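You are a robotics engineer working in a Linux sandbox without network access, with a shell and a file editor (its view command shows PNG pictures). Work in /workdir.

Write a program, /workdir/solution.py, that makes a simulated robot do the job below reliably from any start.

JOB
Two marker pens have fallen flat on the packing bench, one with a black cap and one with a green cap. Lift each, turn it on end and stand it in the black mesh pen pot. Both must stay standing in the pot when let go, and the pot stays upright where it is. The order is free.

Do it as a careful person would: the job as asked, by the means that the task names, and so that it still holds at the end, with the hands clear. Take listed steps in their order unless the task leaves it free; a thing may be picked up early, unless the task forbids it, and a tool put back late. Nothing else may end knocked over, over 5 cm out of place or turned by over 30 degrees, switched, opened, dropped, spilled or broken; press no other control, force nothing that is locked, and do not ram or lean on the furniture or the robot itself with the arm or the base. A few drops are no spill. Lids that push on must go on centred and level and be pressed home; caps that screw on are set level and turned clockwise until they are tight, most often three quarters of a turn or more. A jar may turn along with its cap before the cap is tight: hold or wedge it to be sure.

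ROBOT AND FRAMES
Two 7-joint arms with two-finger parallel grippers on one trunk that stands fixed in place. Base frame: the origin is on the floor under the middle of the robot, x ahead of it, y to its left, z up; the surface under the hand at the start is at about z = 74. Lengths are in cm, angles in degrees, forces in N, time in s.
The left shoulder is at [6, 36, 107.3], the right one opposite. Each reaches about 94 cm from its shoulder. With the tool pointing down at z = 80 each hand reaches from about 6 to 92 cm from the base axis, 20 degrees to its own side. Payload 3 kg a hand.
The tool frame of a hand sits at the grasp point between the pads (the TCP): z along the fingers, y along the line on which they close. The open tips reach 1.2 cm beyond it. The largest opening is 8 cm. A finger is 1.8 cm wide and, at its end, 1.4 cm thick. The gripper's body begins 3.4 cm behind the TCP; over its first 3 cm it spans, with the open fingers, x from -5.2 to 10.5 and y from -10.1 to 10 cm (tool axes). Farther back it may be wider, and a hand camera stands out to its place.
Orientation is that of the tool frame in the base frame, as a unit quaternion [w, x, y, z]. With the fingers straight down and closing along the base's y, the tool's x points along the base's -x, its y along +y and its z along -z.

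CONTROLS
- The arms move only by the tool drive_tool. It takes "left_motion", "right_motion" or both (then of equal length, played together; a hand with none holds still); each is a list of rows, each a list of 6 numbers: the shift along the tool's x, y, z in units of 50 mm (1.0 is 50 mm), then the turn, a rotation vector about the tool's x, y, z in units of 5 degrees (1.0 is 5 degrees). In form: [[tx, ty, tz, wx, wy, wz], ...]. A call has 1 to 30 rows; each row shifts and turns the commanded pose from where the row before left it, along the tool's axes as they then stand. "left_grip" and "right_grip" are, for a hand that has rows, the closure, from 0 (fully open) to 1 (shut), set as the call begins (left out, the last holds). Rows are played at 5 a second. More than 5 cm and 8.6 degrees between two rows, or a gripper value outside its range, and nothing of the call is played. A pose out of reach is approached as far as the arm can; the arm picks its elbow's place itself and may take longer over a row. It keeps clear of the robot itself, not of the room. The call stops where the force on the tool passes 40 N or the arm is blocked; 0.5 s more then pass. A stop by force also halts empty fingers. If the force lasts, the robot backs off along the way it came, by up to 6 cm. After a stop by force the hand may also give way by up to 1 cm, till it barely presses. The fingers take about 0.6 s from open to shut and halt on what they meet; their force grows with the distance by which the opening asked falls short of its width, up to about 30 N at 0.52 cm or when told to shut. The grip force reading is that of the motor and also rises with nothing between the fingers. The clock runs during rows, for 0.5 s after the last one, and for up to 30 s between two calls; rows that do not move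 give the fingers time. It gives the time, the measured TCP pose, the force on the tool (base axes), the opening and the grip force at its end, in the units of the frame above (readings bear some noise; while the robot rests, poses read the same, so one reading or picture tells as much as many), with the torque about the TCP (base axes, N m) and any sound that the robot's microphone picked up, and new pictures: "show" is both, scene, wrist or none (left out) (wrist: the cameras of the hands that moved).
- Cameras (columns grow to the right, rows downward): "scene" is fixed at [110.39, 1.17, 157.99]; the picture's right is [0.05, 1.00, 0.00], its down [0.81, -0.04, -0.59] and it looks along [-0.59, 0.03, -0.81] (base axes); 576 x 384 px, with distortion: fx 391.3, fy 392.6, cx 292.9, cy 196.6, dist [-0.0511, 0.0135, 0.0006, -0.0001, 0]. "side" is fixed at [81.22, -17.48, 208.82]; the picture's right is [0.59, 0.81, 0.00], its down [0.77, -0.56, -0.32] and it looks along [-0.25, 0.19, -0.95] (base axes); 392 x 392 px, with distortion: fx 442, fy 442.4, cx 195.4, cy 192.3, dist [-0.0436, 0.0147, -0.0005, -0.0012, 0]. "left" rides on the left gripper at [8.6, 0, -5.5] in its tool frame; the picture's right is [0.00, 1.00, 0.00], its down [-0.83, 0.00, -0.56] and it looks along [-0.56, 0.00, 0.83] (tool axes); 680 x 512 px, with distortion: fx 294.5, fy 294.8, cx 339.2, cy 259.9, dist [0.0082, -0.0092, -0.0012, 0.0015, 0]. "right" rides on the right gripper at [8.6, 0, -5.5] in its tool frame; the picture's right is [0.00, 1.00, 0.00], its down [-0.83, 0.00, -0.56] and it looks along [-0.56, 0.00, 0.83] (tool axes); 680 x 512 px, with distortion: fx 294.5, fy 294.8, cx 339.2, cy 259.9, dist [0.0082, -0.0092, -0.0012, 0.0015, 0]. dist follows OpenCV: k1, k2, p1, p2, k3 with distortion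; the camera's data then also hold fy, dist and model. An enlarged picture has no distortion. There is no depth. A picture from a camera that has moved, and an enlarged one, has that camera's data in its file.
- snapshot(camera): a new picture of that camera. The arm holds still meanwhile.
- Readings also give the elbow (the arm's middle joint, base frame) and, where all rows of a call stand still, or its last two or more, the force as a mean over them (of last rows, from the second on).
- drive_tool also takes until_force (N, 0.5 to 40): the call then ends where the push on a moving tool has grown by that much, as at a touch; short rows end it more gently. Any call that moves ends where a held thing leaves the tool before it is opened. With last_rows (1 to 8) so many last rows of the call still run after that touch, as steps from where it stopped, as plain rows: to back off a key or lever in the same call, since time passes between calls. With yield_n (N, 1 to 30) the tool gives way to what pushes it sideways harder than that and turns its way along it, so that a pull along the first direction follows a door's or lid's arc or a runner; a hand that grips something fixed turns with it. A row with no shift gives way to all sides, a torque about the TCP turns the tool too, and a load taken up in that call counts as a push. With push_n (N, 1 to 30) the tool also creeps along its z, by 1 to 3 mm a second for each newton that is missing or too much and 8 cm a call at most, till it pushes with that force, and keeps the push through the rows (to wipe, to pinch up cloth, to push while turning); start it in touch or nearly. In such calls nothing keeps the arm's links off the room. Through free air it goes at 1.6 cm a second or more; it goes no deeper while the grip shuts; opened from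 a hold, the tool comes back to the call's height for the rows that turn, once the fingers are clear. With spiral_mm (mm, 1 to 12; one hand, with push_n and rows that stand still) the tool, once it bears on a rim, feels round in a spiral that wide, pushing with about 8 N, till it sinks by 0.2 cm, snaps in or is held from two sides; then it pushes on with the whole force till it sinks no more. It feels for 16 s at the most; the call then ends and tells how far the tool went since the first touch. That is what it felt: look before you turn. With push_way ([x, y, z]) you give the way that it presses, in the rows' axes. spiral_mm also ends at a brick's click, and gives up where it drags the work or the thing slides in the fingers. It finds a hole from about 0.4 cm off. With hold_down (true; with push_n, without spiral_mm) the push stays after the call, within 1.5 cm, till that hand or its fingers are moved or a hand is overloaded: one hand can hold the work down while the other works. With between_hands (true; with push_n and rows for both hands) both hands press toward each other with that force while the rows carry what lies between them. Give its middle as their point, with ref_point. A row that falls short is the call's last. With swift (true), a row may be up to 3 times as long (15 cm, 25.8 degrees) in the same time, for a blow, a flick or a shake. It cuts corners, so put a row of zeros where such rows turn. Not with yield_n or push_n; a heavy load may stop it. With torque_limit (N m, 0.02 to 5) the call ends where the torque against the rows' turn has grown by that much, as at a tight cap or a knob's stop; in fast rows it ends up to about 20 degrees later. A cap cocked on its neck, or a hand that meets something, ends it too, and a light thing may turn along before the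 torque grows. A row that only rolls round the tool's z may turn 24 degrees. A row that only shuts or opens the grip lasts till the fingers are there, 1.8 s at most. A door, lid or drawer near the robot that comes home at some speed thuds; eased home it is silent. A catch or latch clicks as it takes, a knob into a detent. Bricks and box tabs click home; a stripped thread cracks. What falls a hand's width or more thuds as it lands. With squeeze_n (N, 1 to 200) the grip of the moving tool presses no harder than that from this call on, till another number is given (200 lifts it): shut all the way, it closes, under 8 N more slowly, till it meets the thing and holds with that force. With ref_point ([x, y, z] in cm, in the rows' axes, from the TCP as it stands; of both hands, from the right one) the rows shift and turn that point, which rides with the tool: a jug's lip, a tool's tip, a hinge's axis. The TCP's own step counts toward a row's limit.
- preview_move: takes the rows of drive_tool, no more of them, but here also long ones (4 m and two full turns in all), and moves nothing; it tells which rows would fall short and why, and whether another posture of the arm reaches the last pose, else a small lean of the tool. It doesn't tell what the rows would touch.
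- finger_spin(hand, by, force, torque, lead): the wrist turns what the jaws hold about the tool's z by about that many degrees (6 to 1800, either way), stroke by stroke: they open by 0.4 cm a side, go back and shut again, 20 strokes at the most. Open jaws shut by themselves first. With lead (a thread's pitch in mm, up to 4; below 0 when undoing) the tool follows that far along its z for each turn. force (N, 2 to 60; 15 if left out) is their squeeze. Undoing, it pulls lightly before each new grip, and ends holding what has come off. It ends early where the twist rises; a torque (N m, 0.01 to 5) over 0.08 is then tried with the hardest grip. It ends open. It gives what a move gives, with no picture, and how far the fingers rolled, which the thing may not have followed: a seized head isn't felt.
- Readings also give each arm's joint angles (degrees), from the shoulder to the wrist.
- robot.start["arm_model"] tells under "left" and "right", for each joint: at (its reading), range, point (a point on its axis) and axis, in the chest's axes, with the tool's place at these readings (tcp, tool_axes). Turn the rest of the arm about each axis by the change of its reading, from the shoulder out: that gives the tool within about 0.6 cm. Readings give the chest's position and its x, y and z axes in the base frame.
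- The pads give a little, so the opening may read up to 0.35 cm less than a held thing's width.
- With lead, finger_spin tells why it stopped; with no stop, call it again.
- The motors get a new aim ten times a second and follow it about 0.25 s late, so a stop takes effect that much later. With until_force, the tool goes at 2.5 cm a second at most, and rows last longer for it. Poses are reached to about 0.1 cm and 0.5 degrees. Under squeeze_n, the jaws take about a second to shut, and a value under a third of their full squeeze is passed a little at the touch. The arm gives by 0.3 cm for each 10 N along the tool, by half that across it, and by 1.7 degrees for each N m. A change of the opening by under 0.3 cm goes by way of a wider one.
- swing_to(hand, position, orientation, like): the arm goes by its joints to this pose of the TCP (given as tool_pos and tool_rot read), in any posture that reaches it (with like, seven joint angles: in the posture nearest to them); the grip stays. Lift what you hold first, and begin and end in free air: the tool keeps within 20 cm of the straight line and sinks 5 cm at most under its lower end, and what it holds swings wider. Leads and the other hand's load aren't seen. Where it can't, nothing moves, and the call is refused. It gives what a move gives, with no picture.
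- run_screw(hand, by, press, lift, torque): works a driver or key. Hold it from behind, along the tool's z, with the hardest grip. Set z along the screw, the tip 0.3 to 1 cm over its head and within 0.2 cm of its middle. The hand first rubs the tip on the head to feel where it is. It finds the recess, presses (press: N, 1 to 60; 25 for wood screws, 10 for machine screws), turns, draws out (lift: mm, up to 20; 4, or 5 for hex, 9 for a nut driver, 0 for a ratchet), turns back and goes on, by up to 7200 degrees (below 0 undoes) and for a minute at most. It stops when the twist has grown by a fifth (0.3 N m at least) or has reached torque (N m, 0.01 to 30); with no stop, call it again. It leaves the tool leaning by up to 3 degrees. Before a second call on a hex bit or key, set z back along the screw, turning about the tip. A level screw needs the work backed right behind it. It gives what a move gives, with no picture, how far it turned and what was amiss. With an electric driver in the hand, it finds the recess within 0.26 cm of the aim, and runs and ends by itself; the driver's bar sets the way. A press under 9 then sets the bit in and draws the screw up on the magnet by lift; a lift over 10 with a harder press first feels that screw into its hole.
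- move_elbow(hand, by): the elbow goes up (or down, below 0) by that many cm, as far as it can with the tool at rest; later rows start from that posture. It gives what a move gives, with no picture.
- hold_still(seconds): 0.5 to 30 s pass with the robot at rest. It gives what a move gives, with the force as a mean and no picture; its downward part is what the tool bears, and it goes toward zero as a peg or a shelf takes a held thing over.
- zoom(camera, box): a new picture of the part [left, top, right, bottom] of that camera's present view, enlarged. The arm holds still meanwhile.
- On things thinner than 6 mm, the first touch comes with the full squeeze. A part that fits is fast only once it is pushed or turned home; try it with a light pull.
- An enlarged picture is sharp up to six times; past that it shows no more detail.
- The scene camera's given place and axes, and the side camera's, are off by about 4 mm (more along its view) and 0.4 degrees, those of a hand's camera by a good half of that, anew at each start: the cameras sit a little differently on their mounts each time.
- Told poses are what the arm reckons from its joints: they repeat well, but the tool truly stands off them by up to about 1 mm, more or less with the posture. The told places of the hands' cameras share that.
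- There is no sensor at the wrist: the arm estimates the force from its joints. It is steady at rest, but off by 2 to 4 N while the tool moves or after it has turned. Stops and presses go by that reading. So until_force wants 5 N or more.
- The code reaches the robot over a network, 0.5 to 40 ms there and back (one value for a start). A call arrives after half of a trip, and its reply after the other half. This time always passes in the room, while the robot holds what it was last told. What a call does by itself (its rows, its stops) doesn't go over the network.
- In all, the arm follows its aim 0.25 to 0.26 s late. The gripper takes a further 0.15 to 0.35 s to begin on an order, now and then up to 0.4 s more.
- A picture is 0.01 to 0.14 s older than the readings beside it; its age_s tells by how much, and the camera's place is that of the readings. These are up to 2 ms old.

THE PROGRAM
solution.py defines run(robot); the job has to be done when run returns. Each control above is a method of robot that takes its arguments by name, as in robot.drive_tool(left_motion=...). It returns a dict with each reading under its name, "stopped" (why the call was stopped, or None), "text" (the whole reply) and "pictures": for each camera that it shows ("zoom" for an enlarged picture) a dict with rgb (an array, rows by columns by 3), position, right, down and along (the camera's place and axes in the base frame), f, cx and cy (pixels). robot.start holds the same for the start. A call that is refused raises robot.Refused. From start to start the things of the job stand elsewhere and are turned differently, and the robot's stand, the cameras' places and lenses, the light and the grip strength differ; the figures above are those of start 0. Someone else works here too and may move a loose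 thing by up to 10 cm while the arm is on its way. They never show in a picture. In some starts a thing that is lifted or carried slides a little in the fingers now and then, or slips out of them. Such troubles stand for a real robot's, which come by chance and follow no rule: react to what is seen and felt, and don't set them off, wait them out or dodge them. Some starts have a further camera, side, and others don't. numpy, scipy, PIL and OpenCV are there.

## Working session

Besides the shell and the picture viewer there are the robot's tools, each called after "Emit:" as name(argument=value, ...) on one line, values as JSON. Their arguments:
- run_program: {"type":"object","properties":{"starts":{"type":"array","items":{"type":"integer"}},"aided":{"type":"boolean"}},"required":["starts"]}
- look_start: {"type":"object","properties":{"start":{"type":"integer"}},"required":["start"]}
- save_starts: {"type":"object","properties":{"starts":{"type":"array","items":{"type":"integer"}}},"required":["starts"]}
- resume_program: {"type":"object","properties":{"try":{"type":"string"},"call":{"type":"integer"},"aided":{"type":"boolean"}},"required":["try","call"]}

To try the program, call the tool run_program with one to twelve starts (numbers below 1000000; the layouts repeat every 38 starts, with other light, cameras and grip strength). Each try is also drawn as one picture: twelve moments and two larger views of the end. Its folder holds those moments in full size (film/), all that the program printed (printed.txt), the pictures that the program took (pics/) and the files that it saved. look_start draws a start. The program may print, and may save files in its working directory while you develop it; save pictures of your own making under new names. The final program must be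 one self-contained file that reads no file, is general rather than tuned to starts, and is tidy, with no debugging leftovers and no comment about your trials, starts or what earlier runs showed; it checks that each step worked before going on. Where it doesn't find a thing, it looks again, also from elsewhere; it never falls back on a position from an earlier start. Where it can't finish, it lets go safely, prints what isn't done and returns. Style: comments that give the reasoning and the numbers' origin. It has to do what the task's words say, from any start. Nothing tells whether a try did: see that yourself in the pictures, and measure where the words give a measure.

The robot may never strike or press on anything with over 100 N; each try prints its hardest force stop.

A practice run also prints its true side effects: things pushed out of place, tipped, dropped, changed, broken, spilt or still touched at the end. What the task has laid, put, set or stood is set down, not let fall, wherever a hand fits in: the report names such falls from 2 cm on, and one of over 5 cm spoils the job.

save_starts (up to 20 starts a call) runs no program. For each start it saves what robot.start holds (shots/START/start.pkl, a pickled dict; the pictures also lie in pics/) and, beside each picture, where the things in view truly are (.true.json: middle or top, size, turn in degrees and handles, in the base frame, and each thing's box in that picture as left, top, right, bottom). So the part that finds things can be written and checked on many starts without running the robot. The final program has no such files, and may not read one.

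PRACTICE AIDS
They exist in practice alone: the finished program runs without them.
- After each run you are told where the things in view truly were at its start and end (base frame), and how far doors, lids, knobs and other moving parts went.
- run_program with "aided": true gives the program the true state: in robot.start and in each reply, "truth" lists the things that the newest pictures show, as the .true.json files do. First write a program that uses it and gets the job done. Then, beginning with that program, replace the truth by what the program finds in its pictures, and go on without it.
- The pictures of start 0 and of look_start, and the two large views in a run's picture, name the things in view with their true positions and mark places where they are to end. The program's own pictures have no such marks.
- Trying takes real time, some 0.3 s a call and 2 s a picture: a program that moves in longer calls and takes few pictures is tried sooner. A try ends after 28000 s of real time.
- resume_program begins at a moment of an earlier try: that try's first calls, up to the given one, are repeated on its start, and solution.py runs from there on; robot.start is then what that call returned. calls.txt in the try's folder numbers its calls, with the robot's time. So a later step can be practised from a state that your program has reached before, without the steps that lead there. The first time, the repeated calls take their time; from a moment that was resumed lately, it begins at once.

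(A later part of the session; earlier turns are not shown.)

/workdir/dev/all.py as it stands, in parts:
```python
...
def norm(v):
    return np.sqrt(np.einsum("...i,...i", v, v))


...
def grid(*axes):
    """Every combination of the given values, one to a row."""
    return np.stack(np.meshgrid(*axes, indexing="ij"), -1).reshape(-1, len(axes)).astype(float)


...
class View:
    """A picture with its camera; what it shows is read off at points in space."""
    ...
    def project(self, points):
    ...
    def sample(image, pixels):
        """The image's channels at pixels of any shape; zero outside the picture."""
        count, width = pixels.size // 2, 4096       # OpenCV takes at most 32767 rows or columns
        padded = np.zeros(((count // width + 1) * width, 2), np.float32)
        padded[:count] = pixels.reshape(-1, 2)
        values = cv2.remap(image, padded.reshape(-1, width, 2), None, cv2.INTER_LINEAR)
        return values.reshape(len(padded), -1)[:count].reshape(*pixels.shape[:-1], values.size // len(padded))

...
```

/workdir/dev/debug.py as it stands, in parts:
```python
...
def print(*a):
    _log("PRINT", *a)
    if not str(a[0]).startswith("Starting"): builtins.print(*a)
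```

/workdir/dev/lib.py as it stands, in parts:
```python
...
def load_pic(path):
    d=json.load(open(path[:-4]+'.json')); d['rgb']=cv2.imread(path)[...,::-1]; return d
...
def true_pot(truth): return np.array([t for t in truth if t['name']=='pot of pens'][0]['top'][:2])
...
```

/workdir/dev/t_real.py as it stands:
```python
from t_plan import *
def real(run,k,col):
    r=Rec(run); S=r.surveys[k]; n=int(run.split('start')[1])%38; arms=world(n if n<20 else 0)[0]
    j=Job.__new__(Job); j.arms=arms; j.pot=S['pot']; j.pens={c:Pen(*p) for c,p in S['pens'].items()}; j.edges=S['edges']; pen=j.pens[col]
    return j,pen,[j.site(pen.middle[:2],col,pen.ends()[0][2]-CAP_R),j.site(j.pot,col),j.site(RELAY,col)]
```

View /workdir/runs/023_start30/film.png

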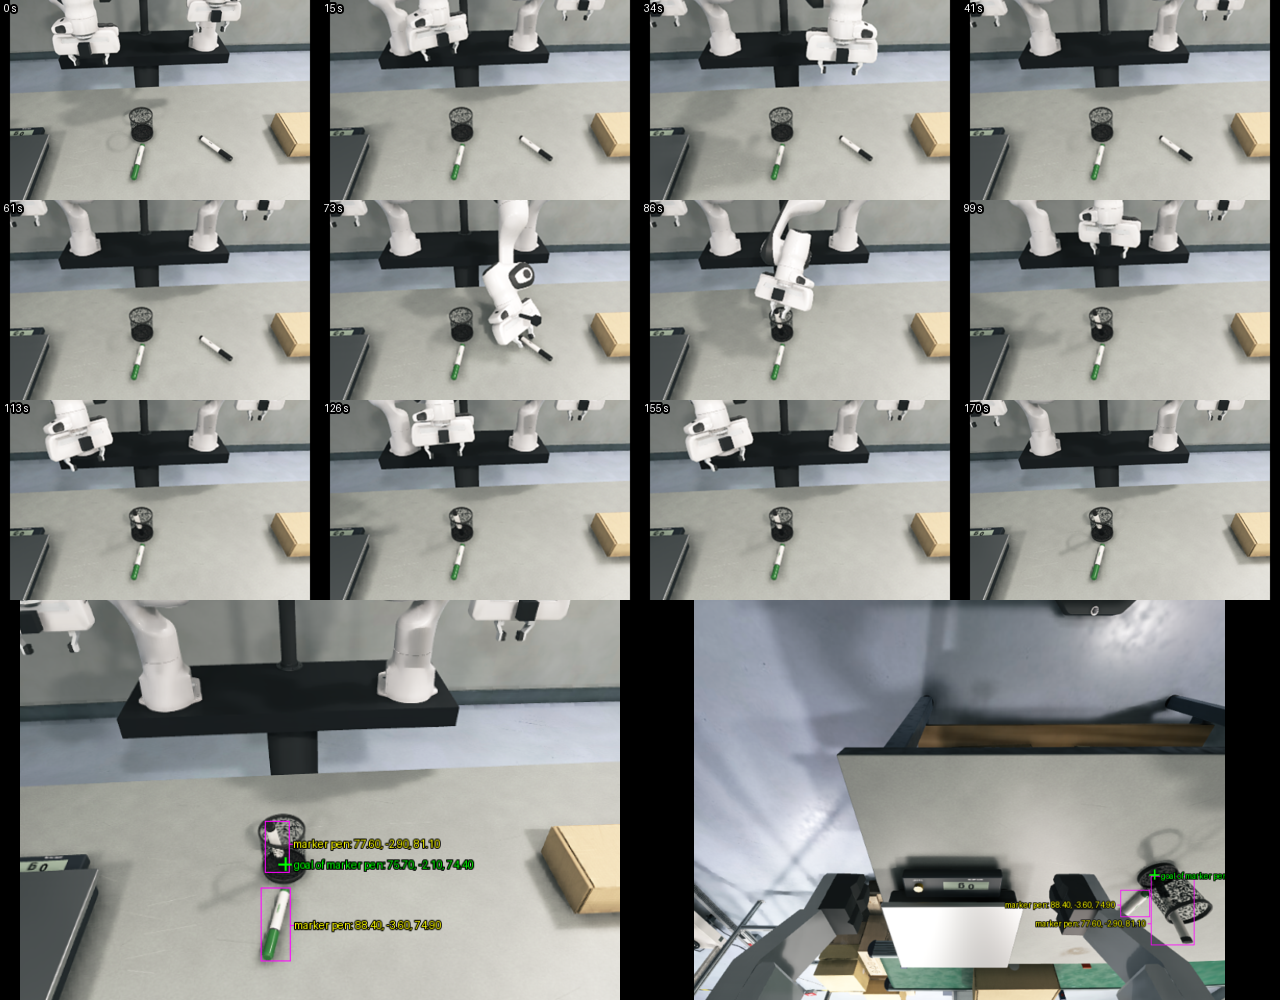

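View /workdir/runs/023_start24/film.png

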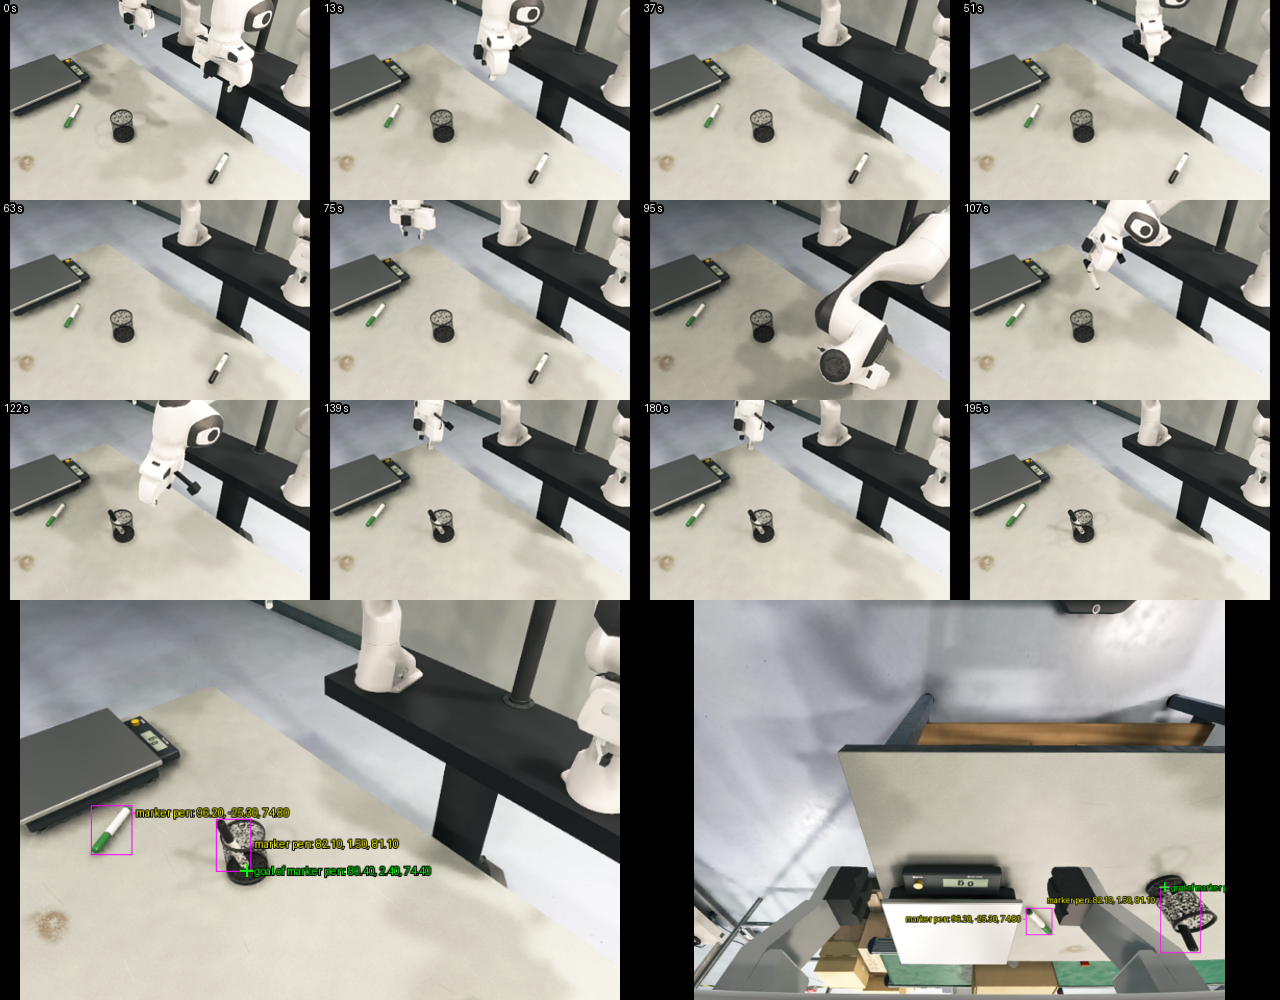

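```bash
cd /workdir; ls dev dev/src runs/023_start30 runs/023_start30/pics | head -150; cat dev/debug.py; cat dev/t_push.py
```

```text
dev:
aided1.py
all.py
brief.py
crop.py
debug.py
drops.py
ed.py
f_plan_push.bak
hand.py
hard.pkl
held.pkl
held.txt
held_data.py
layouts.pkl
lib.py
lst.py
m1.png
m2.png
mk.sh
mkres.sh
mont.py
mounts.py
plan.pkl
pm.py
show.py
slip.py
src
stand_data.py
t_appr.py
t_blank.py
t_fit.py
t_hard.py
t_held.py
t_held2.py
t_held3.py
t_none.py
t_pad.py
t_plan.py
t_plot.py
t_push.py
t_real.py
t_search.py
t_stand.py
t_stereo.py
t_stereo2.py
t_top.py
x_force_slide.py
x_once.py
x_resume.py
x_sab.py
x_slide.py
x_start.py

dev/src:
a_head.py
b_view.py
c_find.py
d_hand.py
e_arm.py
f_plan.py
g_job.py

runs/023_start30:
calls.txt
film
film.png
pics
printed.txt
solution.py

runs/023_start30/pics:
000_left.json
000_left.png
000_right.json
000_right.png
000_scene.json
000_scene.png
000_side.json
000_side.png
005_right.json
005_right.png
007_right.json
007_right.png
010_right.json
010_right.png
012_right.json
012_right.png
014_right.json
014_right.png
016_right.json
016_right.png
021_left.json
021_left.png
024_left.json
024_left.png
026_left.json
026_left.png
028_left.json
028_left.png
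033_right.json
033_right.png
035_right.json
035_right.png
038_right.json
038_right.png
040_right.json
040_right.png
047_left.json
047_left.png
049_left.json
049_left.png
052_left.json
052_left.png
056_left.json
056_left.png
067_right.json
067_right.png
070_right.json
070_right.png
072_right.json
072_right.png
074_right.json
074_right.png
077_right.json
077_right.png
079_right.json
079_right.png
083_right.json
083_right.png
085_right.json
085_right.png
087_right.json
087_right.png
089_right.json
089_right.png
093_right.json
093_right.png
095_right.json
095_right.png
097_right.json
097_right.png
099_right.json
099_right.png
103_right.json
103_right.png
105_right.json
105_right.png
107_right.json
107_right.png


# ======================================================== development logging
import pickle, time, sys, traceback
np.set_printoptions(precision=2, suppress=True, linewidth=250)
_L = []; _REC = []; _S = dict(t=0, truth=None, depth=0, looks=[])
def _log(*a): _L.append(f"{_S['t']:6.1f} " + "  " * _S['depth'] + " ".join(str(x) for x in a))
def _fmt(x):
    if isinstance(x, Pen): return f"Pen({x.middle} yaw{bearing(x.axis):.0f} rise{np.degrees(np.arcsin(np.clip(x.axis[2],-1,1))):.0f})"
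    if isinstance(x, Plan): return f"Plan({x.arm.name} {x.grip} gap{x.gap:.1f} pot={x.into_pot} {x.goal})"
    if isinstance(x, Arm): return x.name
    if isinstance(x, (tuple, list)): return "(" + ", ".join(filter(None, (_fmt(y) for y in x[-3:]))) + ")"
    if isinstance(x, (float, np.floating)): return f"{x:.2f}"
    if isinstance(x, np.ndarray): return str(x) if x.size < 8 else ""
    return str(x) if isinstance(x, (str, int, bool, type(None))) else ""
def _truth():
    return " ".join(f"{t['name'][:3]}{t['centre']}y{t['yaw']:.0f}t{t['tilt']}" for t in _S['truth'] or [] if t['name'] in ('marker pen', 'pen pot'))
def _trace(owner, name, args=True, enter=False, only_from=None, after=None):
    f = owner[name] if isinstance(owner, dict) else getattr(owner, name)
    def g(*a, **k):
        if only_from and sys._getframe(1).f_code.co_name not in only_from: return f(*a, **k)
        head = name + " " + (" ".join(filter(None, (_fmt(x) for x in a))) if args else "")
        if enter: _log(">", head)
        _S['depth'] += 1; t0 = time.process_time()
        try: r = f(*a, **k)
        except Exception as e:
            _S['depth'] -= 1; _log("!", name, repr(e)[:110]); raise
        _S['depth'] -= 1
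        if not enter or after: _log(name if enter else head, "->", _fmt(r), f"[{time.process_time()-t0:.1f}s]", after(*a) if after else "")
        return r
    owner.__setitem__(name, g) if isinstance(owner, dict) else setattr(owner, name, g)
class _Robot:
    def __init__(s, r): s._r = r; s.start = r.start; s.Refused = r.Refused
    def __getattr__(s, n):
        def g(**k):
            try: r = getattr(s._r, n)(**k)
            except s.Refused as e: _log("REFUSED", n, str(e)[:200]); raise
            _S['t'] = r.get('time_s', _S['t'])
            if r.get('pictures'): _S['truth'] = r.get('truth')
            h = k.get('hand') or ('left' if 'left_motion' in k else 'right')
            if n in ('drive_tool', 'swing_to'):
                _log("  .", n[:5], h[0], len(k.get(h + '_motion', [])), r[h + '_tool_pos'], 'q', [round(x) for x in r[h + '_joint angles']], 'gap', r[h + '_finger_gap'], r[h + '_gripper_force'], 'F', r[h + '_force'], r['stopped'] or '', r.get('heard') or '')
            if n == 'preview_move' and 'fall short' in r['text']: _log("  . preview", r['text'][:400])
            return r
        return g
_look = Arm.look
def _look2(self):
    v = _look(self); _S['looks'].append(dict(hand=self.name, pose=self.pose, gap=self.gap, off=self.camera_offset, truth=_S['truth'], by=sys._getframe(1).f_code.co_name))
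    v.index = len(_S['looks']) - 1
    if _S['looks'][-1]['by'] != 'views_round': _log("  look", v.index, _truth())
    return v
Arm.look = _look2
def _after_survey(j, place, wanted=None):
    _REC.append(dict(last=len(_S['looks']), place=place, wanted=wanted, pot=j.pot, pens={c: tuple(p) for c, p in j.pens.items()}, edges=j.edges, truth=_S['truth']))
    return f"#{len(_REC)-1} pot {j.pot} " + " ".join(c + _fmt(p) for c, p in j.pens.items()) + f" standing {j.standing()} || " + _truth()
_G = globals()
_trace(Job, 'survey', enter=True, after=_after_survey)
for _n in ('pick_up', 'stand_up', 'lay_down', 'recover'): _trace(Job, _n, args=False, enter=True)
_trace(Job, 'find', enter=True); _trace(Job, 'move_pen', enter=True)
_trace(Job, 'slide', enter=True); _trace(_G, 'plan_slide', args=False); _trace(_G, 'plan_move', args=False); _trace(_G, 'fit_held_pen', args=False)
_trace(_G, 'fit_pen', args=False, only_from=('sightings', 'corrected_pose'), after=lambda v, c, *a: c.args[0] + ' ' + c.func.__name__[:5])
_trace(_G, 'fit_pot', args=False); _trace(_G, 'pose_in_pot', args=False, only_from=('stand_up',))
_run = run
def run(robot):
    try: _run(_Robot(robot))
    except Exception as e: _log(traceback.format_exc()); print("CRASH", repr(e))
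    finally:
        open('log.txt', 'w').write("\n".join(_L) + "\n"); pickle.dump(dict(looks=_S['looks'], surveys=_REC), open('rec.pkl', 'wb'))
import builtins
def print(*a):
    _log("PRINT", *a)
    if not str(a[0]).startswith("Starting"): builtins.print(*a)
from t_real import *
def cases():
    C=[]
    for n,kind,p,_,t in pickle.load(open('hard.pkl','rb')): C.append((n,kind,p))
    return C+[('011_start45',0,0),('011_start17',0,0)]
def job(c):
    n,kind,p=c
    if isinstance(n,str):
        jb,p,sites=real(n,len(Rec(n).surveys)-1,'green'); arms,pot=jb.arms,jb.pot; S=lambda p:[jb.site(q,'green') for q in (p.middle[:2],pot,RELAY)]; B=layout_boxes(int(n.split('start')[1]))
    else:
        arms,pens,pot,B,E=world(n); p=Pen(*p); S=lambda p:mk_sites(p,pot,E)
    im=np.full((170,170,3),255,np.uint8); im[0]=im[:,0]=150; p0=p
    u=lambda P:np.ascontiguousarray((85-(P[...,1::-1]-p0.middle[1::-1])*4).astype('i'))
    for b in B.values(): cv2.fillPoly(im,[u(box_outline(b))],(150,150,150))
    cv2.circle(im,tuple(u(pot).tolist()),16,(0,0,0),2); cv2.polylines(im,[u(p.shaft())],False,(0,150,0),6)
    res='none'
    for k in range(4):
        if plan_move(arms,p,pot,S(p),True,[]): res=f'ok{k}'; break
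        push=plan_slide(arms,p,S(p)[0])
        if push is None: break
        arm,a,b=push; d=b[:3]-a[:3]; p=Pen(p.middle+d,p.axis)
        cv2.polylines(im,[u(p.shaft())],False,(0,255,0),2); cv2.arrowedLine(im,tuple(u(a).tolist()),tuple(u(b).tolist()),(255,0,0),2)
        cv2.polylines(im,[u(placed(np.array([[0,10,-4],[0,-10,-4],[0,0,-4],[9,0,-6.]]),a))],False,(255,0,255),1)
    cv2.putText(im,f"{str(n)[-2:]}{str(kind)[0]} {p0.middle[0]:.0f},{p0.middle[1]:.0f} {res}",(3,14),0,0.5,(0,0,255) if res=='none' else (0,0,0),1)
    return res,im
if __name__=='__main__':
    from multiprocessing import Pool
    from collections import Counter
    O=Pool(2).map(job,cases(),1); print(Counter(o[0] for o in O)); montage([o[1] for o in O][-48:],8)
```

```bash
cd /workdir/dev; cat t_hard.py t_plan.py t_real.py lib.py mk.sh mkres.sh ed.py; nproc; ls ../shots
```

```text
# collect pens for which there is no grip plan
from t_plan import *
def job(n):
    arms,pens,pot,B,E=world(n); rg=np.random.default_rng(1000+n); out=[]; tot={}
    def gap(p): return min([box_dist(p.shaft(),b).min() for b in B.values()]+[norm(p.shaft()[:,:2]-pot).min()-4])
    for kind,k in (('moved',40),('drop',30)):
        c=0
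        while c<k:
            if kind=='moved':
                p=pens[c%len(pens)]; p=Pen(p.middle+rg.uniform(5,10)*heading(rg.uniform(0,360)),heading(bearing(p.axis)+rg.uniform(-10,10)))
            else: p=Pen(np.r_[pot,74.9]+[-5,rg.uniform(-7,7),0]+rg.uniform(2,13)*heading(rg.uniform(0,360)),heading(rg.uniform(0,360)))
            if gap(p)<1 or p.middle[0]<42: continue
            c+=1
            if gap(p)>5 and p.middle[0]<83: continue
            if plan_move(arms,p,pot,mk_sites(p,pot,E),True,[]) is None: out.append((n,kind,tuple(p),'none',0))
    return out
if __name__=='__main__':
    from multiprocessing import Pool
    O=sum(Pool(2).map(job,range(20),1),[]); pickle.dump(O,open('hard.pkl','wb')); print(len(O),sum(o[1]=='moved' for o in O))
from lib import *
class R:
    def __init__(s,n): s.start=pickle.load(open(f'/workdir/shots/{n}/start.pkl','rb'))
def world(n):
    T=[]
    for f in sorted(glob.glob(f'/workdir/shots/{n}/pics/*.true.json')): T+=json.load(open(f))['things']
    pens=list({tuple(t['centre']):Pen(np.array(t['centre']),heading(t['yaw'])) for t in T if t['name']=='marker pen'}.values())
    B=layout_boxes(n); E=np.concatenate([box_outline(b) for b in B.values()]+[np.empty((0,3))]); r=R(n)
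    return [Arm(r,'left'),Arm(r,'right')],pens,true_pot(T),B,E
def mk_sites(pen,pot,E):
    wall=[at_height(pot_skin(pot,m),POT_RIM) for m in (0,.3)]
    return [Site(p,E,wall) for p in (pen.middle[:2],pot,RELAY)]
def samples(n,k=6):
    arms,pens,pot,B,E=world(n); rg=np.random.default_rng(n); out=[]
    def free(p,m): return all(box_dist(p.shaft(),b).min()>m for b in B.values()) and norm(p.shaft()[:,:2]-pot).min()>4+m and p.middle[0]>42
    for kind in ('moved','drop'):
        c=0
        while c<k:
            if kind=='moved': p=pens[c%len(pens)]; p=Pen(p.middle+rg.uniform(3,10)*heading(rg.uniform(0,360)),p.axis)
            else:
                a=heading(rg.uniform(0,360)); p=Pen(np.r_[pot,74.9]+[-5,rg.uniform(-7,7),0]+rg.uniform(2,13)*heading(rg.uniform(0,360)),a)
            if free(p,1.0): out.append((kind,p)); c+=1
    return arms,pot,B,E,out
def job(n):
    arms,pot,B,E,S=samples(n); o=[]
    for kind,p in S:
        t=time.time(); pl=plan_move(arms,p,pot,mk_sites(p,pot,E),True,[])
        o.append((n,kind,tuple(p),'none' if pl is None else 'direct' if pl.into_pot else 'relay',time.time()-t))
    return o
if __name__=='__main__':
    from multiprocessing import Pool
    from collections import Counter
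    O=sum(Pool(2).map(job,range(20)),[]); pickle.dump(O,open('plan.pkl','wb'))
    print(sorted(Counter((o[1],o[3]) for o in O).items()),np.percentile([o[4] for o in O],[50,90,100]))
from t_plan import *
def real(run,k,col):
    r=Rec(run); S=r.surveys[k]; n=int(run.split('start')[1])%38; arms=world(n if n<20 else 0)[0]
    j=Job.__new__(Job); j.arms=arms; j.pot=S['pot']; j.pens={c:Pen(*p) for c,p in S['pens'].items()}; j.edges=S['edges']; pen=j.pens[col]
    return j,pen,[j.site(pen.middle[:2],col,pen.ends()[0][2]-CAP_R),j.site(j.pot,col),j.site(RELAY,col)]
import glob,os
_d=os.path.dirname(__file__)
exec(compile(''.join(open(f).read() for f in sorted(glob.glob(_d+'/src/*.py'))),'/workdir/dev/all.py','exec'))
open(_d+'/all.py','w').write(''.join(open(f).read() for f in sorted(glob.glob(_d+'/src/*.py'))))
import pickle,time,json,sys
np.set_printoptions(precision=2,suppress=True,linewidth=200)
def montage(ims,n,out='/workdir/dev/m1.png'):
    ims=list(ims)
    while len(ims)%n: ims.append(ims[0]*0)
    cv2.imwrite(out,np.vstack([np.hstack(ims[k:k+n]) for k in range(0,len(ims),n)]))
def bgr(v): return np.ascontiguousarray((v.rgb[...,::-1]*255).astype('uint8'))
def load_pic(path):
    d=json.load(open(path[:-4]+'.json')); d['rgb']=cv2.imread(path)[...,::-1]; return d
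def draw_pen(im,v,pen,col=(0,0,255)):
    f,a,d=pen_frame(v,pen.middle[None],pen.axis[None]); t=np.radians(np.linspace(-90,90,13))[:,None]
    P=[]
    for s,r in((-6.75,BARREL_R),(PLUG_END,BARREL_R),(CAP_START,BARREL_R),(6.1,CAP_R),(6.75,CAP_TIP_R)):
        p=pen.at(s)+r*(np.cos(t)*f+np.sin(t)*a); P.append(p)
        cv2.polylines(im,[(v.project(p)*16).astype('i')],False,col,1,cv2.LINE_AA,4)
    for k in(0,-1): cv2.polylines(im,[(v.project(np.array(P)[:,k])*16).astype('i')],False,col,1,cv2.LINE_AA,4)
def draw_pot(im,v,c,col=(0,255,255)):
    for r,z in((POT_R,POT_RIM),(POT_INNER_R,POT_RIM-RIM_BAND),(3.9,74.1)):
        cv2.polylines(im,[(v.project(np.r_[c[:2],z]+r*heading(np.arange(0,360,10)))*16).astype('i')],True,col,1,cv2.LINE_AA,4)
def true_pens(truth):
    return dict(zip(("black","green"),[Pen(np.array(t['centre']),heading(t['yaw'])) for t in truth if t['name']=='marker pen']))
def true_pot(truth): return np.array([t for t in truth if t['name']=='pot of pens'][0]['top'][:2])
class Rec:
    def __init__(s,run):
        s.d=glob.glob(f'/workdir/runs/{run}')[0]; r=pickle.load(open(s.d+'/rec.pkl','rb')); s.looks=r['looks']; s.surveys=r['surveys']
        s.files=[f for f in sorted(glob.glob(s.d+'/pics/*t.png'),key=lambda f:int(os.path.basename(f).split('_')[0])) if not os.path.basename(f).startswith('000_')]
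        if len(s.files)!=len(s.looks): print('pics',len(s.files),'looks',len(s.looks))
    def view(s,i):
        l=s.looks[i]; return hand_view(load_pic(s.files[i]),l['pose'],l['gap'],l['off'])
    def views(s,k):
        n=s.surveys[k]['last']; p=s.surveys[k-1]['last'] if k else 0
        return [s.view(i) for i in range(max(n-6,p),n) if s.looks[i]['by']=='views_round']
def draw_edges(im,v,P):
    for u,z in zip(v.project(P),P[:,2]-74):
        col=(255,128,0) if z<1.2 else (255,255,0) if z<2.5 else (0,255,0) if z<4.6 else (0,255,255) if z<6.5 else (0,0,255) if z<8 else (255,0,255)
        cv2.circle(im,tuple(int(k) for k in u),2,col,-1)
def label(im,t,w=None):
    if w: im=cv2.resize(im,(w,w*im.shape[0]//im.shape[1]),interpolation=cv2.INTER_AREA)
    cv2.putText(im,str(t),(5,18),0,0.6,(0,0,255),2); return im
def layout_boxes(start,truth=()):
    """true boxes (cx,cy,hx,hy,yaw,top) of platform, display, carton"""
    T=list(truth or [])
    if not T:
        T=list(pickle.load(open('/workdir/dev/layouts.pkl','rb'))[start%38].values())
    B={}
    for t in T:
        if t['name']=='tare button':
            x,y=t['centre'][:2]; B['plat']=(x+19.45,y+7.5,16,16,0,80); B['disp']=(x+.3,y+7.5,3.4,10.5,0,77.8)
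        if t['name']=='small box lid': x,y=t['centre'][:2]; B['box']=(x+2.15,y-.1,7.45,10,-2,81)
    return B
def box_dist(P,b):
    d=(P[:,:2]-b[:2])@np.array([heading(b[4])[:2],heading(b[4]+90)[:2]]).T
    return norm(np.c_[np.maximum(abs(d)-b[2:4],0),np.maximum(P[:,2]-b[5],0)])
def box_outline(b):
    c=np.array([[1,1],[1,-1],[-1,-1],[-1,1],[1,1]])*b[2:4]
    p=np.concatenate([np.linspace(u,v,int(norm(u-v)*2)) for u,v in zip(c,c[1:])])@np.array([heading(b[4])[:2],heading(b[4]+90)[:2]])+b[:2]
    return np.c_[p,0*p[:,0]+b[5]]
cd /workdir; cat dev/src/*.py dev/debug.py "$@" > solution.py; python -c "import solution"
cd /workdir; python -c "
import zlib,base64,sys
print('_START=',repr(base64.b64encode(zlib.compress(open('shots/$1/start.pkl','rb').read()))))" > dev/x_start.py; sh dev/mk.sh dev/x_start.py dev/x_resume.py
def sub(f,*pairs):
    s=open('/workdir/dev/src/'+f).read()
    for a,b in zip(pairs[::2],pairs[1::2]):
        assert s.count(a)==1,(a,s.count(a)); s=s.replace(a,b)
    open('/workdir/dev/src/'+f,'w').write(s)
def span(f,a,b,new):
    s=open('/workdir/dev/src/'+f).read(); i=s.index(a); j=s.index(b,i) if b else len(s)
    open('/workdir/dev/src/'+f,'w').write(s[:i]+new+s[j:])
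2
0
1
10
11
12
13
14
15
16
17
18
19
2
3
4
5
6
7
8
9
```

Emit:
save_starts(starts=[20,21,22,23,24,25,26,27,28,29,30,31])

```text
shots/20: start.pkl, pics/000_scene.true.json, pics/000_right.true.json, pics/000_left.true.json, pics/000_side.true.json
shots/21: start.pkl, pics/000_scene.true.json, pics/000_right.true.json, pics/000_left.true.json, pics/000_side.true.json
shots/22: start.pkl, pics/000_scene.true.json, pics/000_right.true.json, pics/000_left.true.json, pics/000_side.true.json
shots/23: start.pkl, pics/000_scene.true.json, pics/000_right.true.json, pics/000_left.true.json, pics/000_side.true.json
shots/24: start.pkl, pics/000_scene.true.json, pics/000_right.true.json, pics/000_left.true.json, pics/000_side.true.json
shots/25: start.pkl, pics/000_scene.true.json, pics/000_right.true.json, pics/000_left.true.json, pics/000_side.true.json
shots/26: start.pkl, pics/000_scene.true.json, pics/000_right.true.json, pics/000_left.true.json, pics/000_side.true.json
shots/27: start.pkl, pics/000_scene.true.json, pics/000_right.true.json, pics/000_left.true.json, pics/000_side.true.json
shots/28: start.pkl, pics/000_scene.true.json, pics/000_right.true.json, pics/000_left.true.json, pics/000_side.true.json
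shots/29: start.pkl, pics/000_scene.true.json, pics/000_right.true.json, pics/000_left.true.json, pics/000_side.true.json
shots/30: start.pkl, pics/000_scene.true.json, pics/000_right.true.json, pics/000_left.true.json, pics/000_side.true.json
shots/31: start.pkl, pics/000_scene.true.json, pics/000_right.true.json, pics/000_left.true.json, pics/000_side.true.json
```

```bash
cd /workdir/dev; cat > t_lay.py <<'EOF'
from lib import *
import re
L=pickle.load(open('layouts.pkl','rb'))
print(type(L), L[0].keys() if isinstance(L[0],dict) else '')
for n in range(32):
    T=[]
    for f in sorted(glob.glob(f'/workdir/shots/{n}/pics/*.true.json')): T+=json.load(open(f))['things']
    D={}
    for t in T: D.setdefault(t['name'],t)
    pens={tuple(t['centre'][:2]):t['yaw'] for t in T if t['name']=='marker pen'}
    sp=lambda p:min(np.hypot(p[0]-6,p[1]-36),np.hypot(p[0]-6,p[1]+36))
    print(n,'pot',true_pot(T),[(p,y,round(sp(p))) for p,y in pens.items()],{k[:9]:v['centre'][:2] for k,v in D.items() if k in('tare button','small box lid','parcel scale')} if n>=20 else '')
EOF
python t_lay.py
```

```text
<class 'dict'> dict_keys(['marker pen', 'pot of pens', 'tare button', 'parcel scale', 'pen pot', 'small box lid', 'small box'])
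0 pot [84.4 22.7] [((48.2, 23.3), 24.0, 44), ((54.7, -24.2), -53.0, 50)] 
1 pot [ 91.7 -22.2] [((84.5, 2.1), 131.0, 86), ((49.6, -55.7), -70.0, 48)] 
2 pot [86.9 -8.9] [((74.9, 36.5), 40.0, 69), ((51.0, -7.1), -17.0, 53)] 
3 pot [ 82.1 -30.1] [((72.3, -17.8), -82.0, 69), ((54.8, -43.2), -135.0, 49)] 
4 pot [ 68.6 -18.4] [((74.7, 8.3), 164.0, 74), ((54.2, -28.0), -116.0, 49)] 
5 pot [84.4 -2.8] [((50.2, 12.7), -105.0, 50), ((55.3, -21.0), 62.0, 52)] 
6 pot [80.   3.9] [((55.8, 28.6), -22.0, 50), ((87.2, -12.2), -173.0, 85)] 
7 pot [78.2 25. ] [((56.4, 39.8), -19.0, 51), ((85.3, -20.7), 66.0, 81)] 
8 pot [ 69.3 -17.9] [((61.6, 28.8), -74.0, 56), ((56.7, -31.0), -137.0, 51)] 
9 pot [85.6  6.8] [((46.6, 7.4), 155.0, 50), ((52.6, -24.0), 4.0, 48)] 
10 pot [ 80.7 -29.7] [((74.6, -10.8), 172.0, 73), ((53.0, -34.7), -81.0, 47)] 
11 pot [ 61.8 -19.6] [((69.1, -4.2), 124.0, 71), ((54.3, -61.4), 113.0, 55)] 
12 pot [84.8 -2.6] [((66.9, 16.1), -160.0, 64), ((49.2, -14.2), -110.0, 48)] 
13 pot [ 86.7 -19.1] [((70.0, 5.9), 15.0, 71), ((57.7, -56.5), 72.0, 56)] 
14 pot [ 84.2 -21.4] [((40.5, 23.9), 104.0, 37), ((69.4, -19.2), -155.0, 66)] 
15 pot [ 81.8 -18.8] [((66.9, 16.5), -165.0, 64), ((55.2, -26.7), -111.0, 50)] 
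16 pot [76.4 23.9] [((68.5, 40.3), -139.0, 63), ((83.8, -19.6), 177.0, 80)] 
17 pot [ 70.2 -26.2] [((74.1, 17.6), -169.0, 71), ((54.2, -42.9), -158.0, 49)] 
18 pot [ 75.  -15.2] [((65.7, 23.7), 67.0, 61), ((64.7, -28.5), -10.0, 59)] 
19 pot [ 80.5 -23.4] [((80.3, 10.7), -174.0, 78), ((80.5, -12.4), -11.0, 78)] 
20 pot [72.7 20.6] [((55.3, 4.2), -116.0, 59), ((81.6, -9.4), 176.0, 80)] {'small box': [80.9, 57.6], 'tare butt': [75.5, -57.0]}
21 pot [ 89.7 -10.4] [((86.3, 30.7), 19.0, 80), ((66.6, -1.0), 123.0, 70)] {'tare butt': [75.5, -52.0]}
22 pot [ 89.6 -15.1] [((85.5, 17.4), 101.0, 82), ((70.4, 6.0), -83.0, 71)] {'small box': [75.9, 57.6]}
23 pot [68.5 -2.1] [((67.7, 25.5), 39.0, 63), ((49.8, -38.4), -137.0, 44)] {'small box': [75.9, 44.3], 'tare butt': [70.5, -52.0]}
24 pot [80.4  2.4] [((64.8, 36.5), 16.0, 59), ((91.1, -20.2), 42.0, 87)] {}
25 pot [80.1  6.4] [((60.7, 32.2), 126.0, 55), ((78.2, -9.6), 171.0, 77)] {}
26 pot [84.2 11.5] [((47.1, 5.0), -90.0, 51), ((89.2, -25.1), 5.0, 84)] {}
27 pot [ 86.9 -20.3] [((94.5, 22.6), -5.0, 90), ((49.3, -32.0), 78.0, 43)] {'tare butt': [75.5, -57.0]}
28 pot [ 76.8 -10.7] [((41.5, 5.3), 0.0, 47), ((46.9, -33.2), -34.0, 41)] {'tare butt': [65.5, -62.0], 'small box': [70.9, 32.9], 'parcel sc': [81.8, -54.5]}
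29 pot [78.3 22. ] [((62.5, 36.6), -27.0, 57), ((87.1, -28.5), -179.0, 81)] {'tare butt': [70.5, -57.0]}
30 pot [75.7 -2.1] [((85.0, 23.1), 38.0, 80), ((88.4, -3.6), -12.0, 89)] {}
31 pot [78.7 -8.3] [((78.4, 31.1), 155.0, 73), ((75.4, -26.1), 10.0, 70)] {'small box': [75.9, 57.6], 'tare butt': [70.5, -57.0]}
```

```bash
cd /workdir/dev; cat > t_moves.py <<'EOF'
import glob,pickle,numpy as np,sys
sys.path.insert(0,'.')
seen=set()
for f in sorted(glob.glob('/workdir/runs/*/rec.pkl')):
    n=int(f.split('start')[1].split('/')[0].split('_')[0])
    try: r=pickle.load(open(f,'rb'))
    except Exception as e: continue
    if n in seen: continue
    try: log=open(f[:-7]+'log.txt').read()
    except: continue
    first=None
    for l in r['looks']:
        if l['by']=='stand_up': break
        P=[(np.array(t['centre']),t['yaw']) for t in l['truth'] or [] if t['name'] in('marker pen',)]
        if first is None:
            if len(P)==2: first=P
            continue
        new=[p for p in P if min(np.linalg.norm(p[0]-q[0]) for q in first)>1]
        if new:
            p=new[0]; q=min(first,key=lambda q:np.linalg.norm(p[0]-q[0])); d=p[0]-q[0]
            if 'no longer' in log and np.linalg.norm(d)<11: print(n,q[0][:2],q[1],'->',p[0][:2],p[1],'d',round(np.linalg.norm(d),1),round(np.degrees(np.arctan2(d[1],d[0]))))
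            break
    seen.add(n)
print(len(seen))
EOF
python t_moves.py
```

```text
167 [66.9 16.5] -165.0 -> [61.5 16.4] -165.0 d 5.4 -179
2 [74.9 36.5] 40.0 -> [69.1 30.5] 39.0 d 8.3 -134
7 [56.4 39.8] -19.0 -> [53.3 34.2] -19.0 d 6.4 -119
16 [68.5 40.3] -139.0 -> [60.  41.5] -154.0 d 8.6 172
240 [ 49.2 -14.2] -110.0 -> [ 56.1 -14.9] -106.0 d 6.9 -6
45 [ 85.3 -20.7] 66.0 -> [ 90.9 -18.6] 65.0 d 6.0 21
85 [ 52.6 -24. ] 4.0 -> [ 52.7 -29.1] 2.0 d 5.1 -89
89 [ 57.7 -56.5] 72.0 -> [ 57.1 -48.6] 77.0 d 7.9 94
384 [ 54.2 -28. ] -116.0 -> [ 54.5 -22.1] -117.0 d 5.9 87
385 [ 55.3 -21. ] 62.0 -> [ 58.6 -26.1] 60.0 d 6.1 -57
388 [ 56.7 -31. ] -137.0 -> [ 55.6 -40.3] -125.0 d 9.4 -97
395 [ 55.2 -26.7] -111.0 -> [ 55.2 -21.6] -111.0 d 5.1 90
47
```

```bash
cd /workdir; cp solution.py dev/final_v1.py; cp -r dev/src dev/src_v1; sh dev/mk.sh; tail -3 solution.py
```

```text
def print(*a):
    _log("PRINT", *a)
    if not str(a[0]).startswith("Starting"): builtins.print(*a)
```

Emit:
run_program(starts=[24,30], aided=true)

```text
start 24: the program ran to its end; ended at 276 s after 180 calls; force stops 0; side effects: none; picture: runs/025_start24/film.png
truly, at the start (base frame, cm): marker pen middle [64.8, 36.5, 74.9], turned 16.0 degrees; pot of pens top [80.4, 2.4, 74.4], turned 122.0 degrees; marker pen middle [91.1, -20.2, 74.9], turned 42.0 degrees; pen pot middle [80.4, 2.4, 78.9], turned 122.0 degrees
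truly, at the end (base frame, cm): marker pen middle [78.3, 1.8, 81.1], turned 40.0 degrees; pot of pens top [80.4, 2.4, 74.4], turned 122.0 degrees; marker pen middle [82.2, 3.5, 81.1], turned 35.0 degrees
truly, parts that move: tare button slides from 0 (shut) to 3 (open) mm: -0 at the start, -0 to -0 on the way, -0 at the end; small box lid turns from 0 (shut) to 125 (open) degrees: -0 at the start, -0 to -0 on the way, -0 at the end
Both pens stand in the pot.

start 30: the program ran to its end; ended at 170 s after 102 calls; force stops 0; side effects: none; picture: runs/025_start30/film.png
truly, at the start (base frame, cm): marker pen middle [85.0, 23.1, 74.9], turned 38.0 degrees; pot of pens top [75.7, -2.1, 74.4], turned 83.0 degrees; marker pen middle [88.4, -3.6, 74.9], turned -12.0 degrees; pen pot middle [75.7, -2.1, 78.9], turned 83.0 degrees
truly, at the end (base frame, cm): marker pen middle [77.6, -3.0, 81.1], turned 151.0 degrees; pot of pens top [75.7, -2.1, 74.4], turned 83.0 degrees; marker pen middle [88.4, -3.6, 74.9], turned -12.0 degrees
truly, parts that move: small box lid turns from 0 (shut) to 125 (open) degrees: -0 at the start, -0 to -0 on the way, -0 at the end; tare button slides from 0 (shut) to 3 (open) mm: -0 at the start, -0 to -0 on the way, -0 at the end
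Not done: the green pen does not stand in the pot; no hand can get at it or take it to the pot.
```

```bash
cd /workdir/dev; grep -v '  \. ' ../runs/025_start24/log.txt | grep -v 'fit_p' | cut -c1-260 | head -70
```

```text
   0.0 > find pot
   0.0   > survey [80.   2.2] pot
  17.4   survey -> None [5.1s] #0 pot [80.21  2.53]  standing [] || mar[64.8, 36.5, 74.9]y16t0 mar[91.1, -20.2, 74.9]y42t0 pen[80.4, 2.4, 78.9]y122t0
  17.4 > find green
  17.4   > survey [ 90.42 -20.6 ] green
  33.6   survey -> None [2.0s] #1 pot [80.21  2.53] greenPen([ 90.99 -20.26  74.9 ] yaw41 rise0) standing [] || mar[64.8, 36.5, 74.9]y16t0 mar[91.1, -20.2, 74.9]y42t0 pen[80.4, 2.4, 78.9]y122t0
  33.6 > find black
  33.6   > survey [64.   36.12] black
  46.0   survey -> None [1.3s] #2 pot [80.21  2.53] greenPen([ 90.99 -20.26  74.9 ] yaw41 rise0) blackPen([64.61 36.64 74.9 ] yaw16 rise0) standing [] || mar[64.8, 36.5, 74.9]y16t0 mar[91.1, -20.2, 74.9]y42t0
  46.0 > move_pen green
  46.0   plan_move  -> Plan(right [ 90.99 -20.26  75.7  163.35 -33.    -0.  ] gap8.0 pot=False [ 55.    6.   75.7 150.  -33.    0. ]) [2.4s] 
  46.0   > survey [59.  0.]
  56.8   survey -> None [1.3s] #3 pot [80.21  2.53] greenPen([ 90.99 -20.26  74.9 ] yaw41 rise0) blackPen([64.61 36.64 74.9 ] yaw16 rise0) standing [] || mar[64.8, 36.5, 74.9]y16t0 mar[91.1, -20.2, 74.9]y42t0 pen[80.4, 2.4, 78.9]y122t0
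  56.8 > move_pen green
  56.8   plan_move  -> Plan(right [ 90.99 -20.26  75.7  179.35 -33.    -0.  ] gap6.5 pot=False [ 55.   -6.   75.7 180.  -33.    0. ]) [2.1s] 
  66.4   > pick_up 
  67.9       look 18 mar[64.8, 36.5, 74.9]y16t0 mar[91.1, -20.2, 74.9]y42t0 pen[80.4, 2.4, 78.9]y122t0
  71.5       look 19 mar[64.8, 36.5, 74.9]y16t0 mar[91.1, -20.2, 74.9]y42t0 pen[80.4, 2.4, 78.9]y122t0
  74.1       look 20 mar[64.8, 36.5, 74.9]y16t0 mar[91.1, -20.2, 74.9]y42t0 pen[80.4, 2.4, 78.9]y122t0
  75.7   > lay_down 
  85.3 > find green
  85.3   > survey [55. -6.] green
  95.8   survey -> None [1.9s] #4 pot [80.21  2.53] greenPen([55.19 -5.98 74.9 ] yaw-0 rise0) blackPen([64.61 36.64 74.9 ] yaw16 rise0) standing [] || mar[64.8, 36.5, 74.9]y16t0 mar[55.2, -6.0, 74.8]y1t54 pen[80.4, 2.4, 78.9]y122t0
  95.8 > move_pen green
  95.8   plan_move  -> Plan(right [ 59.49  -5.99  75.69  -0.05 -42.     0.  ] gap4.3 pot=True [81.57  3.24 85.72 27.43 38.    0.  ]) [1.0s] 
 100.9   > pick_up 
 102.6       look 25 mar[64.8, 36.5, 74.9]y16t0 mar[55.2, -6.0, 74.8]y1t54 pen[80.4, 2.4, 78.9]y122t0
 106.4       look 26 mar[64.8, 36.5, 74.9]y16t0 mar[55.2, -6.0, 74.8]y1t54 pen[80.4, 2.4, 78.9]y122t0
 109.0       look 27 mar[64.8, 36.5, 74.9]y16t0 mar[55.2, -6.0, 74.8]y1t54 pen[80.4, 2.4, 78.9]y122t0
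 110.7   > stand_up 
 114.8       look 28 mar[64.8, 36.5, 74.9]y16t0 mar[72.3, 6.2, 96.0]y27t85 pen[80.4, 2.4, 78.9]y122t0
 114.8     fit_held_pen  -> (Pen([2.43 0.01 3.77] yaw-180 rise-49), 0.90) [0.2s] 
 114.8     pose_in_pot  -> [81.74  3.31 85.83 27.43 30.93  0.  ] [0.6s] 
 122.5 > find green
 122.5   > survey [80.21  2.53] green
 140.2   survey -> None [6.0s] #5 pot [80.18  2.49] greenPen([82.02  3.61 80.97] yaw32 rise75) blackPen([64.61 36.64 74.9 ] yaw16 rise0) standing ['green'] || mar[64.8, 36.5, 74.9]y16t0 mar[82.2, 3.5, 81.1]y35t79 pen[80.4, 2.4, 78.9]y122t0
 140.2 > move_pen black
 140.2   plan_move  -> Plan(left [ 68.74  37.83  75.69  16.01 -42.     0.  ] gap4.3 pot=True [ 78.01   2.6   85.78 -24.31  44.     0.  ]) [0.8s] 
 149.8   > pick_up 
 152.0       look 35 mar[64.8, 36.5, 74.9]y16t0 mar[82.2, 3.5, 81.1]y35t79 pen[80.4, 2.4, 78.9]y122t0
 155.8       look 36 mar[64.8, 36.5, 74.9]y16t0 mar[82.2, 3.5, 81.1]y35t79 pen[80.4, 2.4, 78.9]y122t0
 158.4       look 37 mar[64.8, 36.5, 74.9]y16t0 mar[82.2, 3.5, 81.1]y35t79 pen[80.4, 2.4, 78.9]y122t0
 160.1   > stand_up 
 164.1   ! stand_up Setback('stopped in row 18 (left hand): the held thing left the tool')
 164.1   > recover 
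 165.4 ! move_pen Setback('stopped in row 18 (left hand): the held thing left the tool')
 165.4 PRINT Starting again on the black pen: stopped in row 18 (left hand): the held thing left the tool
 165.4 > find black
 165.4   > survey [66.55  5.07] black
 172.8   survey -> None [1.4s] #6 pot [80.18  2.49] greenPen([82.02  3.61 80.97] yaw32 rise75) blackPen([73.55 14.92 74.9 ] yaw-10 rise0) standing ['green'] || mar[73.7, 14.6, 74.9]y-11t18 mar[82.2, 3.5, 81.1]y35t79 pen[80.4, 2.4, 78.9]y122t0
 172.8   > survey [73.55 14.92] black
 181.9   survey -> None [1.6s] #7 pot [80.18  2.49] greenPen([82.02  3.61 80.97] yaw32 rise75) blackPen([73.55 14.84 74.9 ] yaw-11 rise0) standing ['green'] || mar[73.7, 14.6, 74.9]y-11t18 mar[82.2, 3.5, 81.1]y35t79 pen[80.4, 2.4, 78.9]y122t0
 181.9 > move_pen black
 181.9   plan_move  -> Plan(right [ 69.32  15.63  75.69 169.43 -42.     0.  ] gap4.3 pot=True [78.2   1.92 85.78 27.41 44.    0.  ]) [0.8s] 
 190.6   > pick_up 
 192.1       look 46 mar[73.7, 14.6, 74.9]y-11t18 mar[82.2, 3.5, 81.1]y35t79 pen[80.4, 2.4, 78.9]y122t0
 195.7       look 47 mar[73.7, 14.6, 74.9]y-11t18 mar[82.2, 3.5, 81.1]y35t79 pen[80.4, 2.4, 78.9]y122t0
 198.5       look 48 mar[73.7, 14.6, 74.9]y-11t18 mar[82.2, 3.5, 81.1]y35t79 pen[80.4, 2.4, 78.9]y122t0
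 200.2   > stand_up 
 202.0   ! stand_up Setback('stopped in row 7 (right hand): the held thing left the tool')
 202.0   > recover 
 203.3 ! move_pen Setback('stopped in row 7 (right hand): the held thing left the tool')
 203.3 PRINT Starting again on the black pen: stopped in row 7 (right hand): the held thing left the tool
 203.3 > find black
 203.3   > survey [65.52 14.92] black
 217.0   survey -> None [1.4s] #8 pot [80.18  2.49] greenPen([82.02  3.61 80.97] yaw32 rise75) blackPen([72.38 15.17 74.9 ] yaw-11 rise0) standing ['green'] || mar[72.6, 14.9, 74.9]y-11t18 mar[82.2, 3.5, 81.1]y35t79 pen[80.4, 2.4, 78.9]y122t0
 217.0 > move_pen black
 217.0   plan_move  -> Plan(right [ 68.15  15.97  75.69 169.24 -42.     0.  ] gap4.3 pot=True [78.2   1.92 85.78 27.41 44.    0.  ]) [0.8s] 
 224.7   > pick_up 
 226.2       look 53 mar[72.6, 14.9, 74.9]y-11t18 mar[82.2, 3.5, 81.1]y35t79 pen[80.4, 2.4, 78.9]y122t0
```

```bash
cd /workdir/dev; cat > t_lay2.py <<'EOF'
from lib import *
L=pickle.load(open('layouts.pkl','rb'))
for n in range(20,32):
    D={}
    for f in sorted(glob.glob(f'/workdir/shots/{n}/pics/*.true.json')):
        for t in json.load(open(f))['things']: D.setdefault(t['name'],t)
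    C=grid([60.5,65.5,70.5,75.5,80.5],[-47,-52,-57,-62,-67],[77.9]); s=np.zeros(len(C))
    for f in glob.glob(f'/workdir/runs/023_start{n}/pics/*.png'):
        v=View(load_pic(f)); P=C[:,None]+grid([-.4,0,.4],[-.4,0,.4],[0]); c=v.sample(v.rgb,v.project(P)); s+=((c[...,0]-c[...,2])>.3).mean(1)
    print(n,C[s.argmax()],s.max(),D.get('tare button',{}).get('centre'))
    if 'tare button' not in D and s.max()>.5: D['tare button']=dict(name='tare button',centre=C[s.argmax()].tolist())
    L[n]=D
L[26]['small box lid']=dict(name='small box lid',centre=[75.9,52.6,79.5]); L[29]['small box lid']=dict(name='small box lid',centre=[75.9,57.6,79.5])
pickle.dump(L,open('layouts.pkl','wb'))
EOF
python t_lay2.py; cat hand.py | head -40
```

```text
20 [ 75.5 -57.   77.9] 6.444444444444444 [75.5, -57.0, 77.7]
21 [ 75.5 -52.   77.9] 4.666666666666666 [75.5, -52.0, 77.7]
22 [ 70.5 -57.   77.9] 1.7777777777777777 None
23 [ 70.5 -52.   77.9] 2.7777777777777777 [70.5, -52.0, 77.7]
24 [ 75.5 -57.   77.9] 10.88888888888889 None
25 [ 75.5 -57.   77.9] 9.666666666666668 None
26 [ 70.5 -62.   77.9] 5.444444444444445 None
27 [ 75.5 -57.   77.9] 15.555555555555557 [75.5, -57.0, 77.7]
28 [ 65.5 -62.   77.9] 14.333333333333334 [65.5, -62.0, 77.7]
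29 [ 70.5 -57.   77.9] 5.555555555555555 [70.5, -57.0, 77.7]
30 [ 75.5 -57.   77.9] 2.5555555555555554 None
31 [ 70.5 -57.   77.9] 25.555555555555557 [70.5, -57.0, 77.7]
import pickle,numpy as np,cv2
from scipy.spatial.transform import Rotation as Ro
out=pickle.load(open('runs/002_start0/hand.pkl','rb'))
ims=[]
for name,a,b in out[1:]:
    q=a['left_tool_rot'];R=Ro.from_quat(q[1:]+q[:1]).as_matrix();p=np.array(a['left_tool_pos']);c=b['pictures']['zoom']
    ax=0 if name.startswith('side') else 1
    S=24
    zs=np.arange(-32,3,1/S); xs=np.arange(-14,14,1/S)
    Z,X=np.meshgrid(zs,xs)
    P=p+Z[...,None]*R[:,2]+X[...,None]*R[:,ax]
    d=P-c['position'];z=d@c['along']
    u=c['cx']+c['f']*(d@c['right'])/z;v=c['cy']+c['f']*(d@c['down'])/z
    im=cv2.remap(c['rgb'][...,::-1].copy(),u.astype('f'),v.astype('f'),cv2.INTER_CUBIC)
    im=(255*(im/255)**0.6).astype('uint8')
    o=im.copy()
    for k in range(-32,3,2):
        cv2.line(o,((k+32)*S,0),((k+32)*S,9999),(0,0,255),1); cv2.putText(im,str(k),((k+32)*S,12),0,0.4,(0,0,255)); cv2.putText(o,str(k),((k+32)*S,12),0,0.4,(0,0,255))
    for k in range(-14,14,2):
        cv2.line(o,(0,(k+14)*S),(9999,(k+14)*S),(0,0,255),1); cv2.putText(im,str(k),(0,(k+14)*S),0,0.4,(0,0,255)); cv2.putText(o,str(k),(0,(k+14)*S),0,0.4,(0,0,255))
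    ims.append(cv2.addWeighted(im,.7,o,.3,0))
cv2.imwrite('dev/m1.png',np.vstack([np.hstack(ims[:2]),np.hstack(ims[2:])]))
z=[cv2.resize(cv2.imread(f'runs/002_start0/pics/0{k}_zoom.png'),(680,512) if k<20 else (768,512)) for k in (18,19,20)]
z[0]=(255*(z[0]/255)**0.5).astype('uint8')
cv2.imwrite('dev/m2.png',np.hstack(z))
```

```bash
cd /workdir; python dev/hand.py
```

```text
(no output)
```

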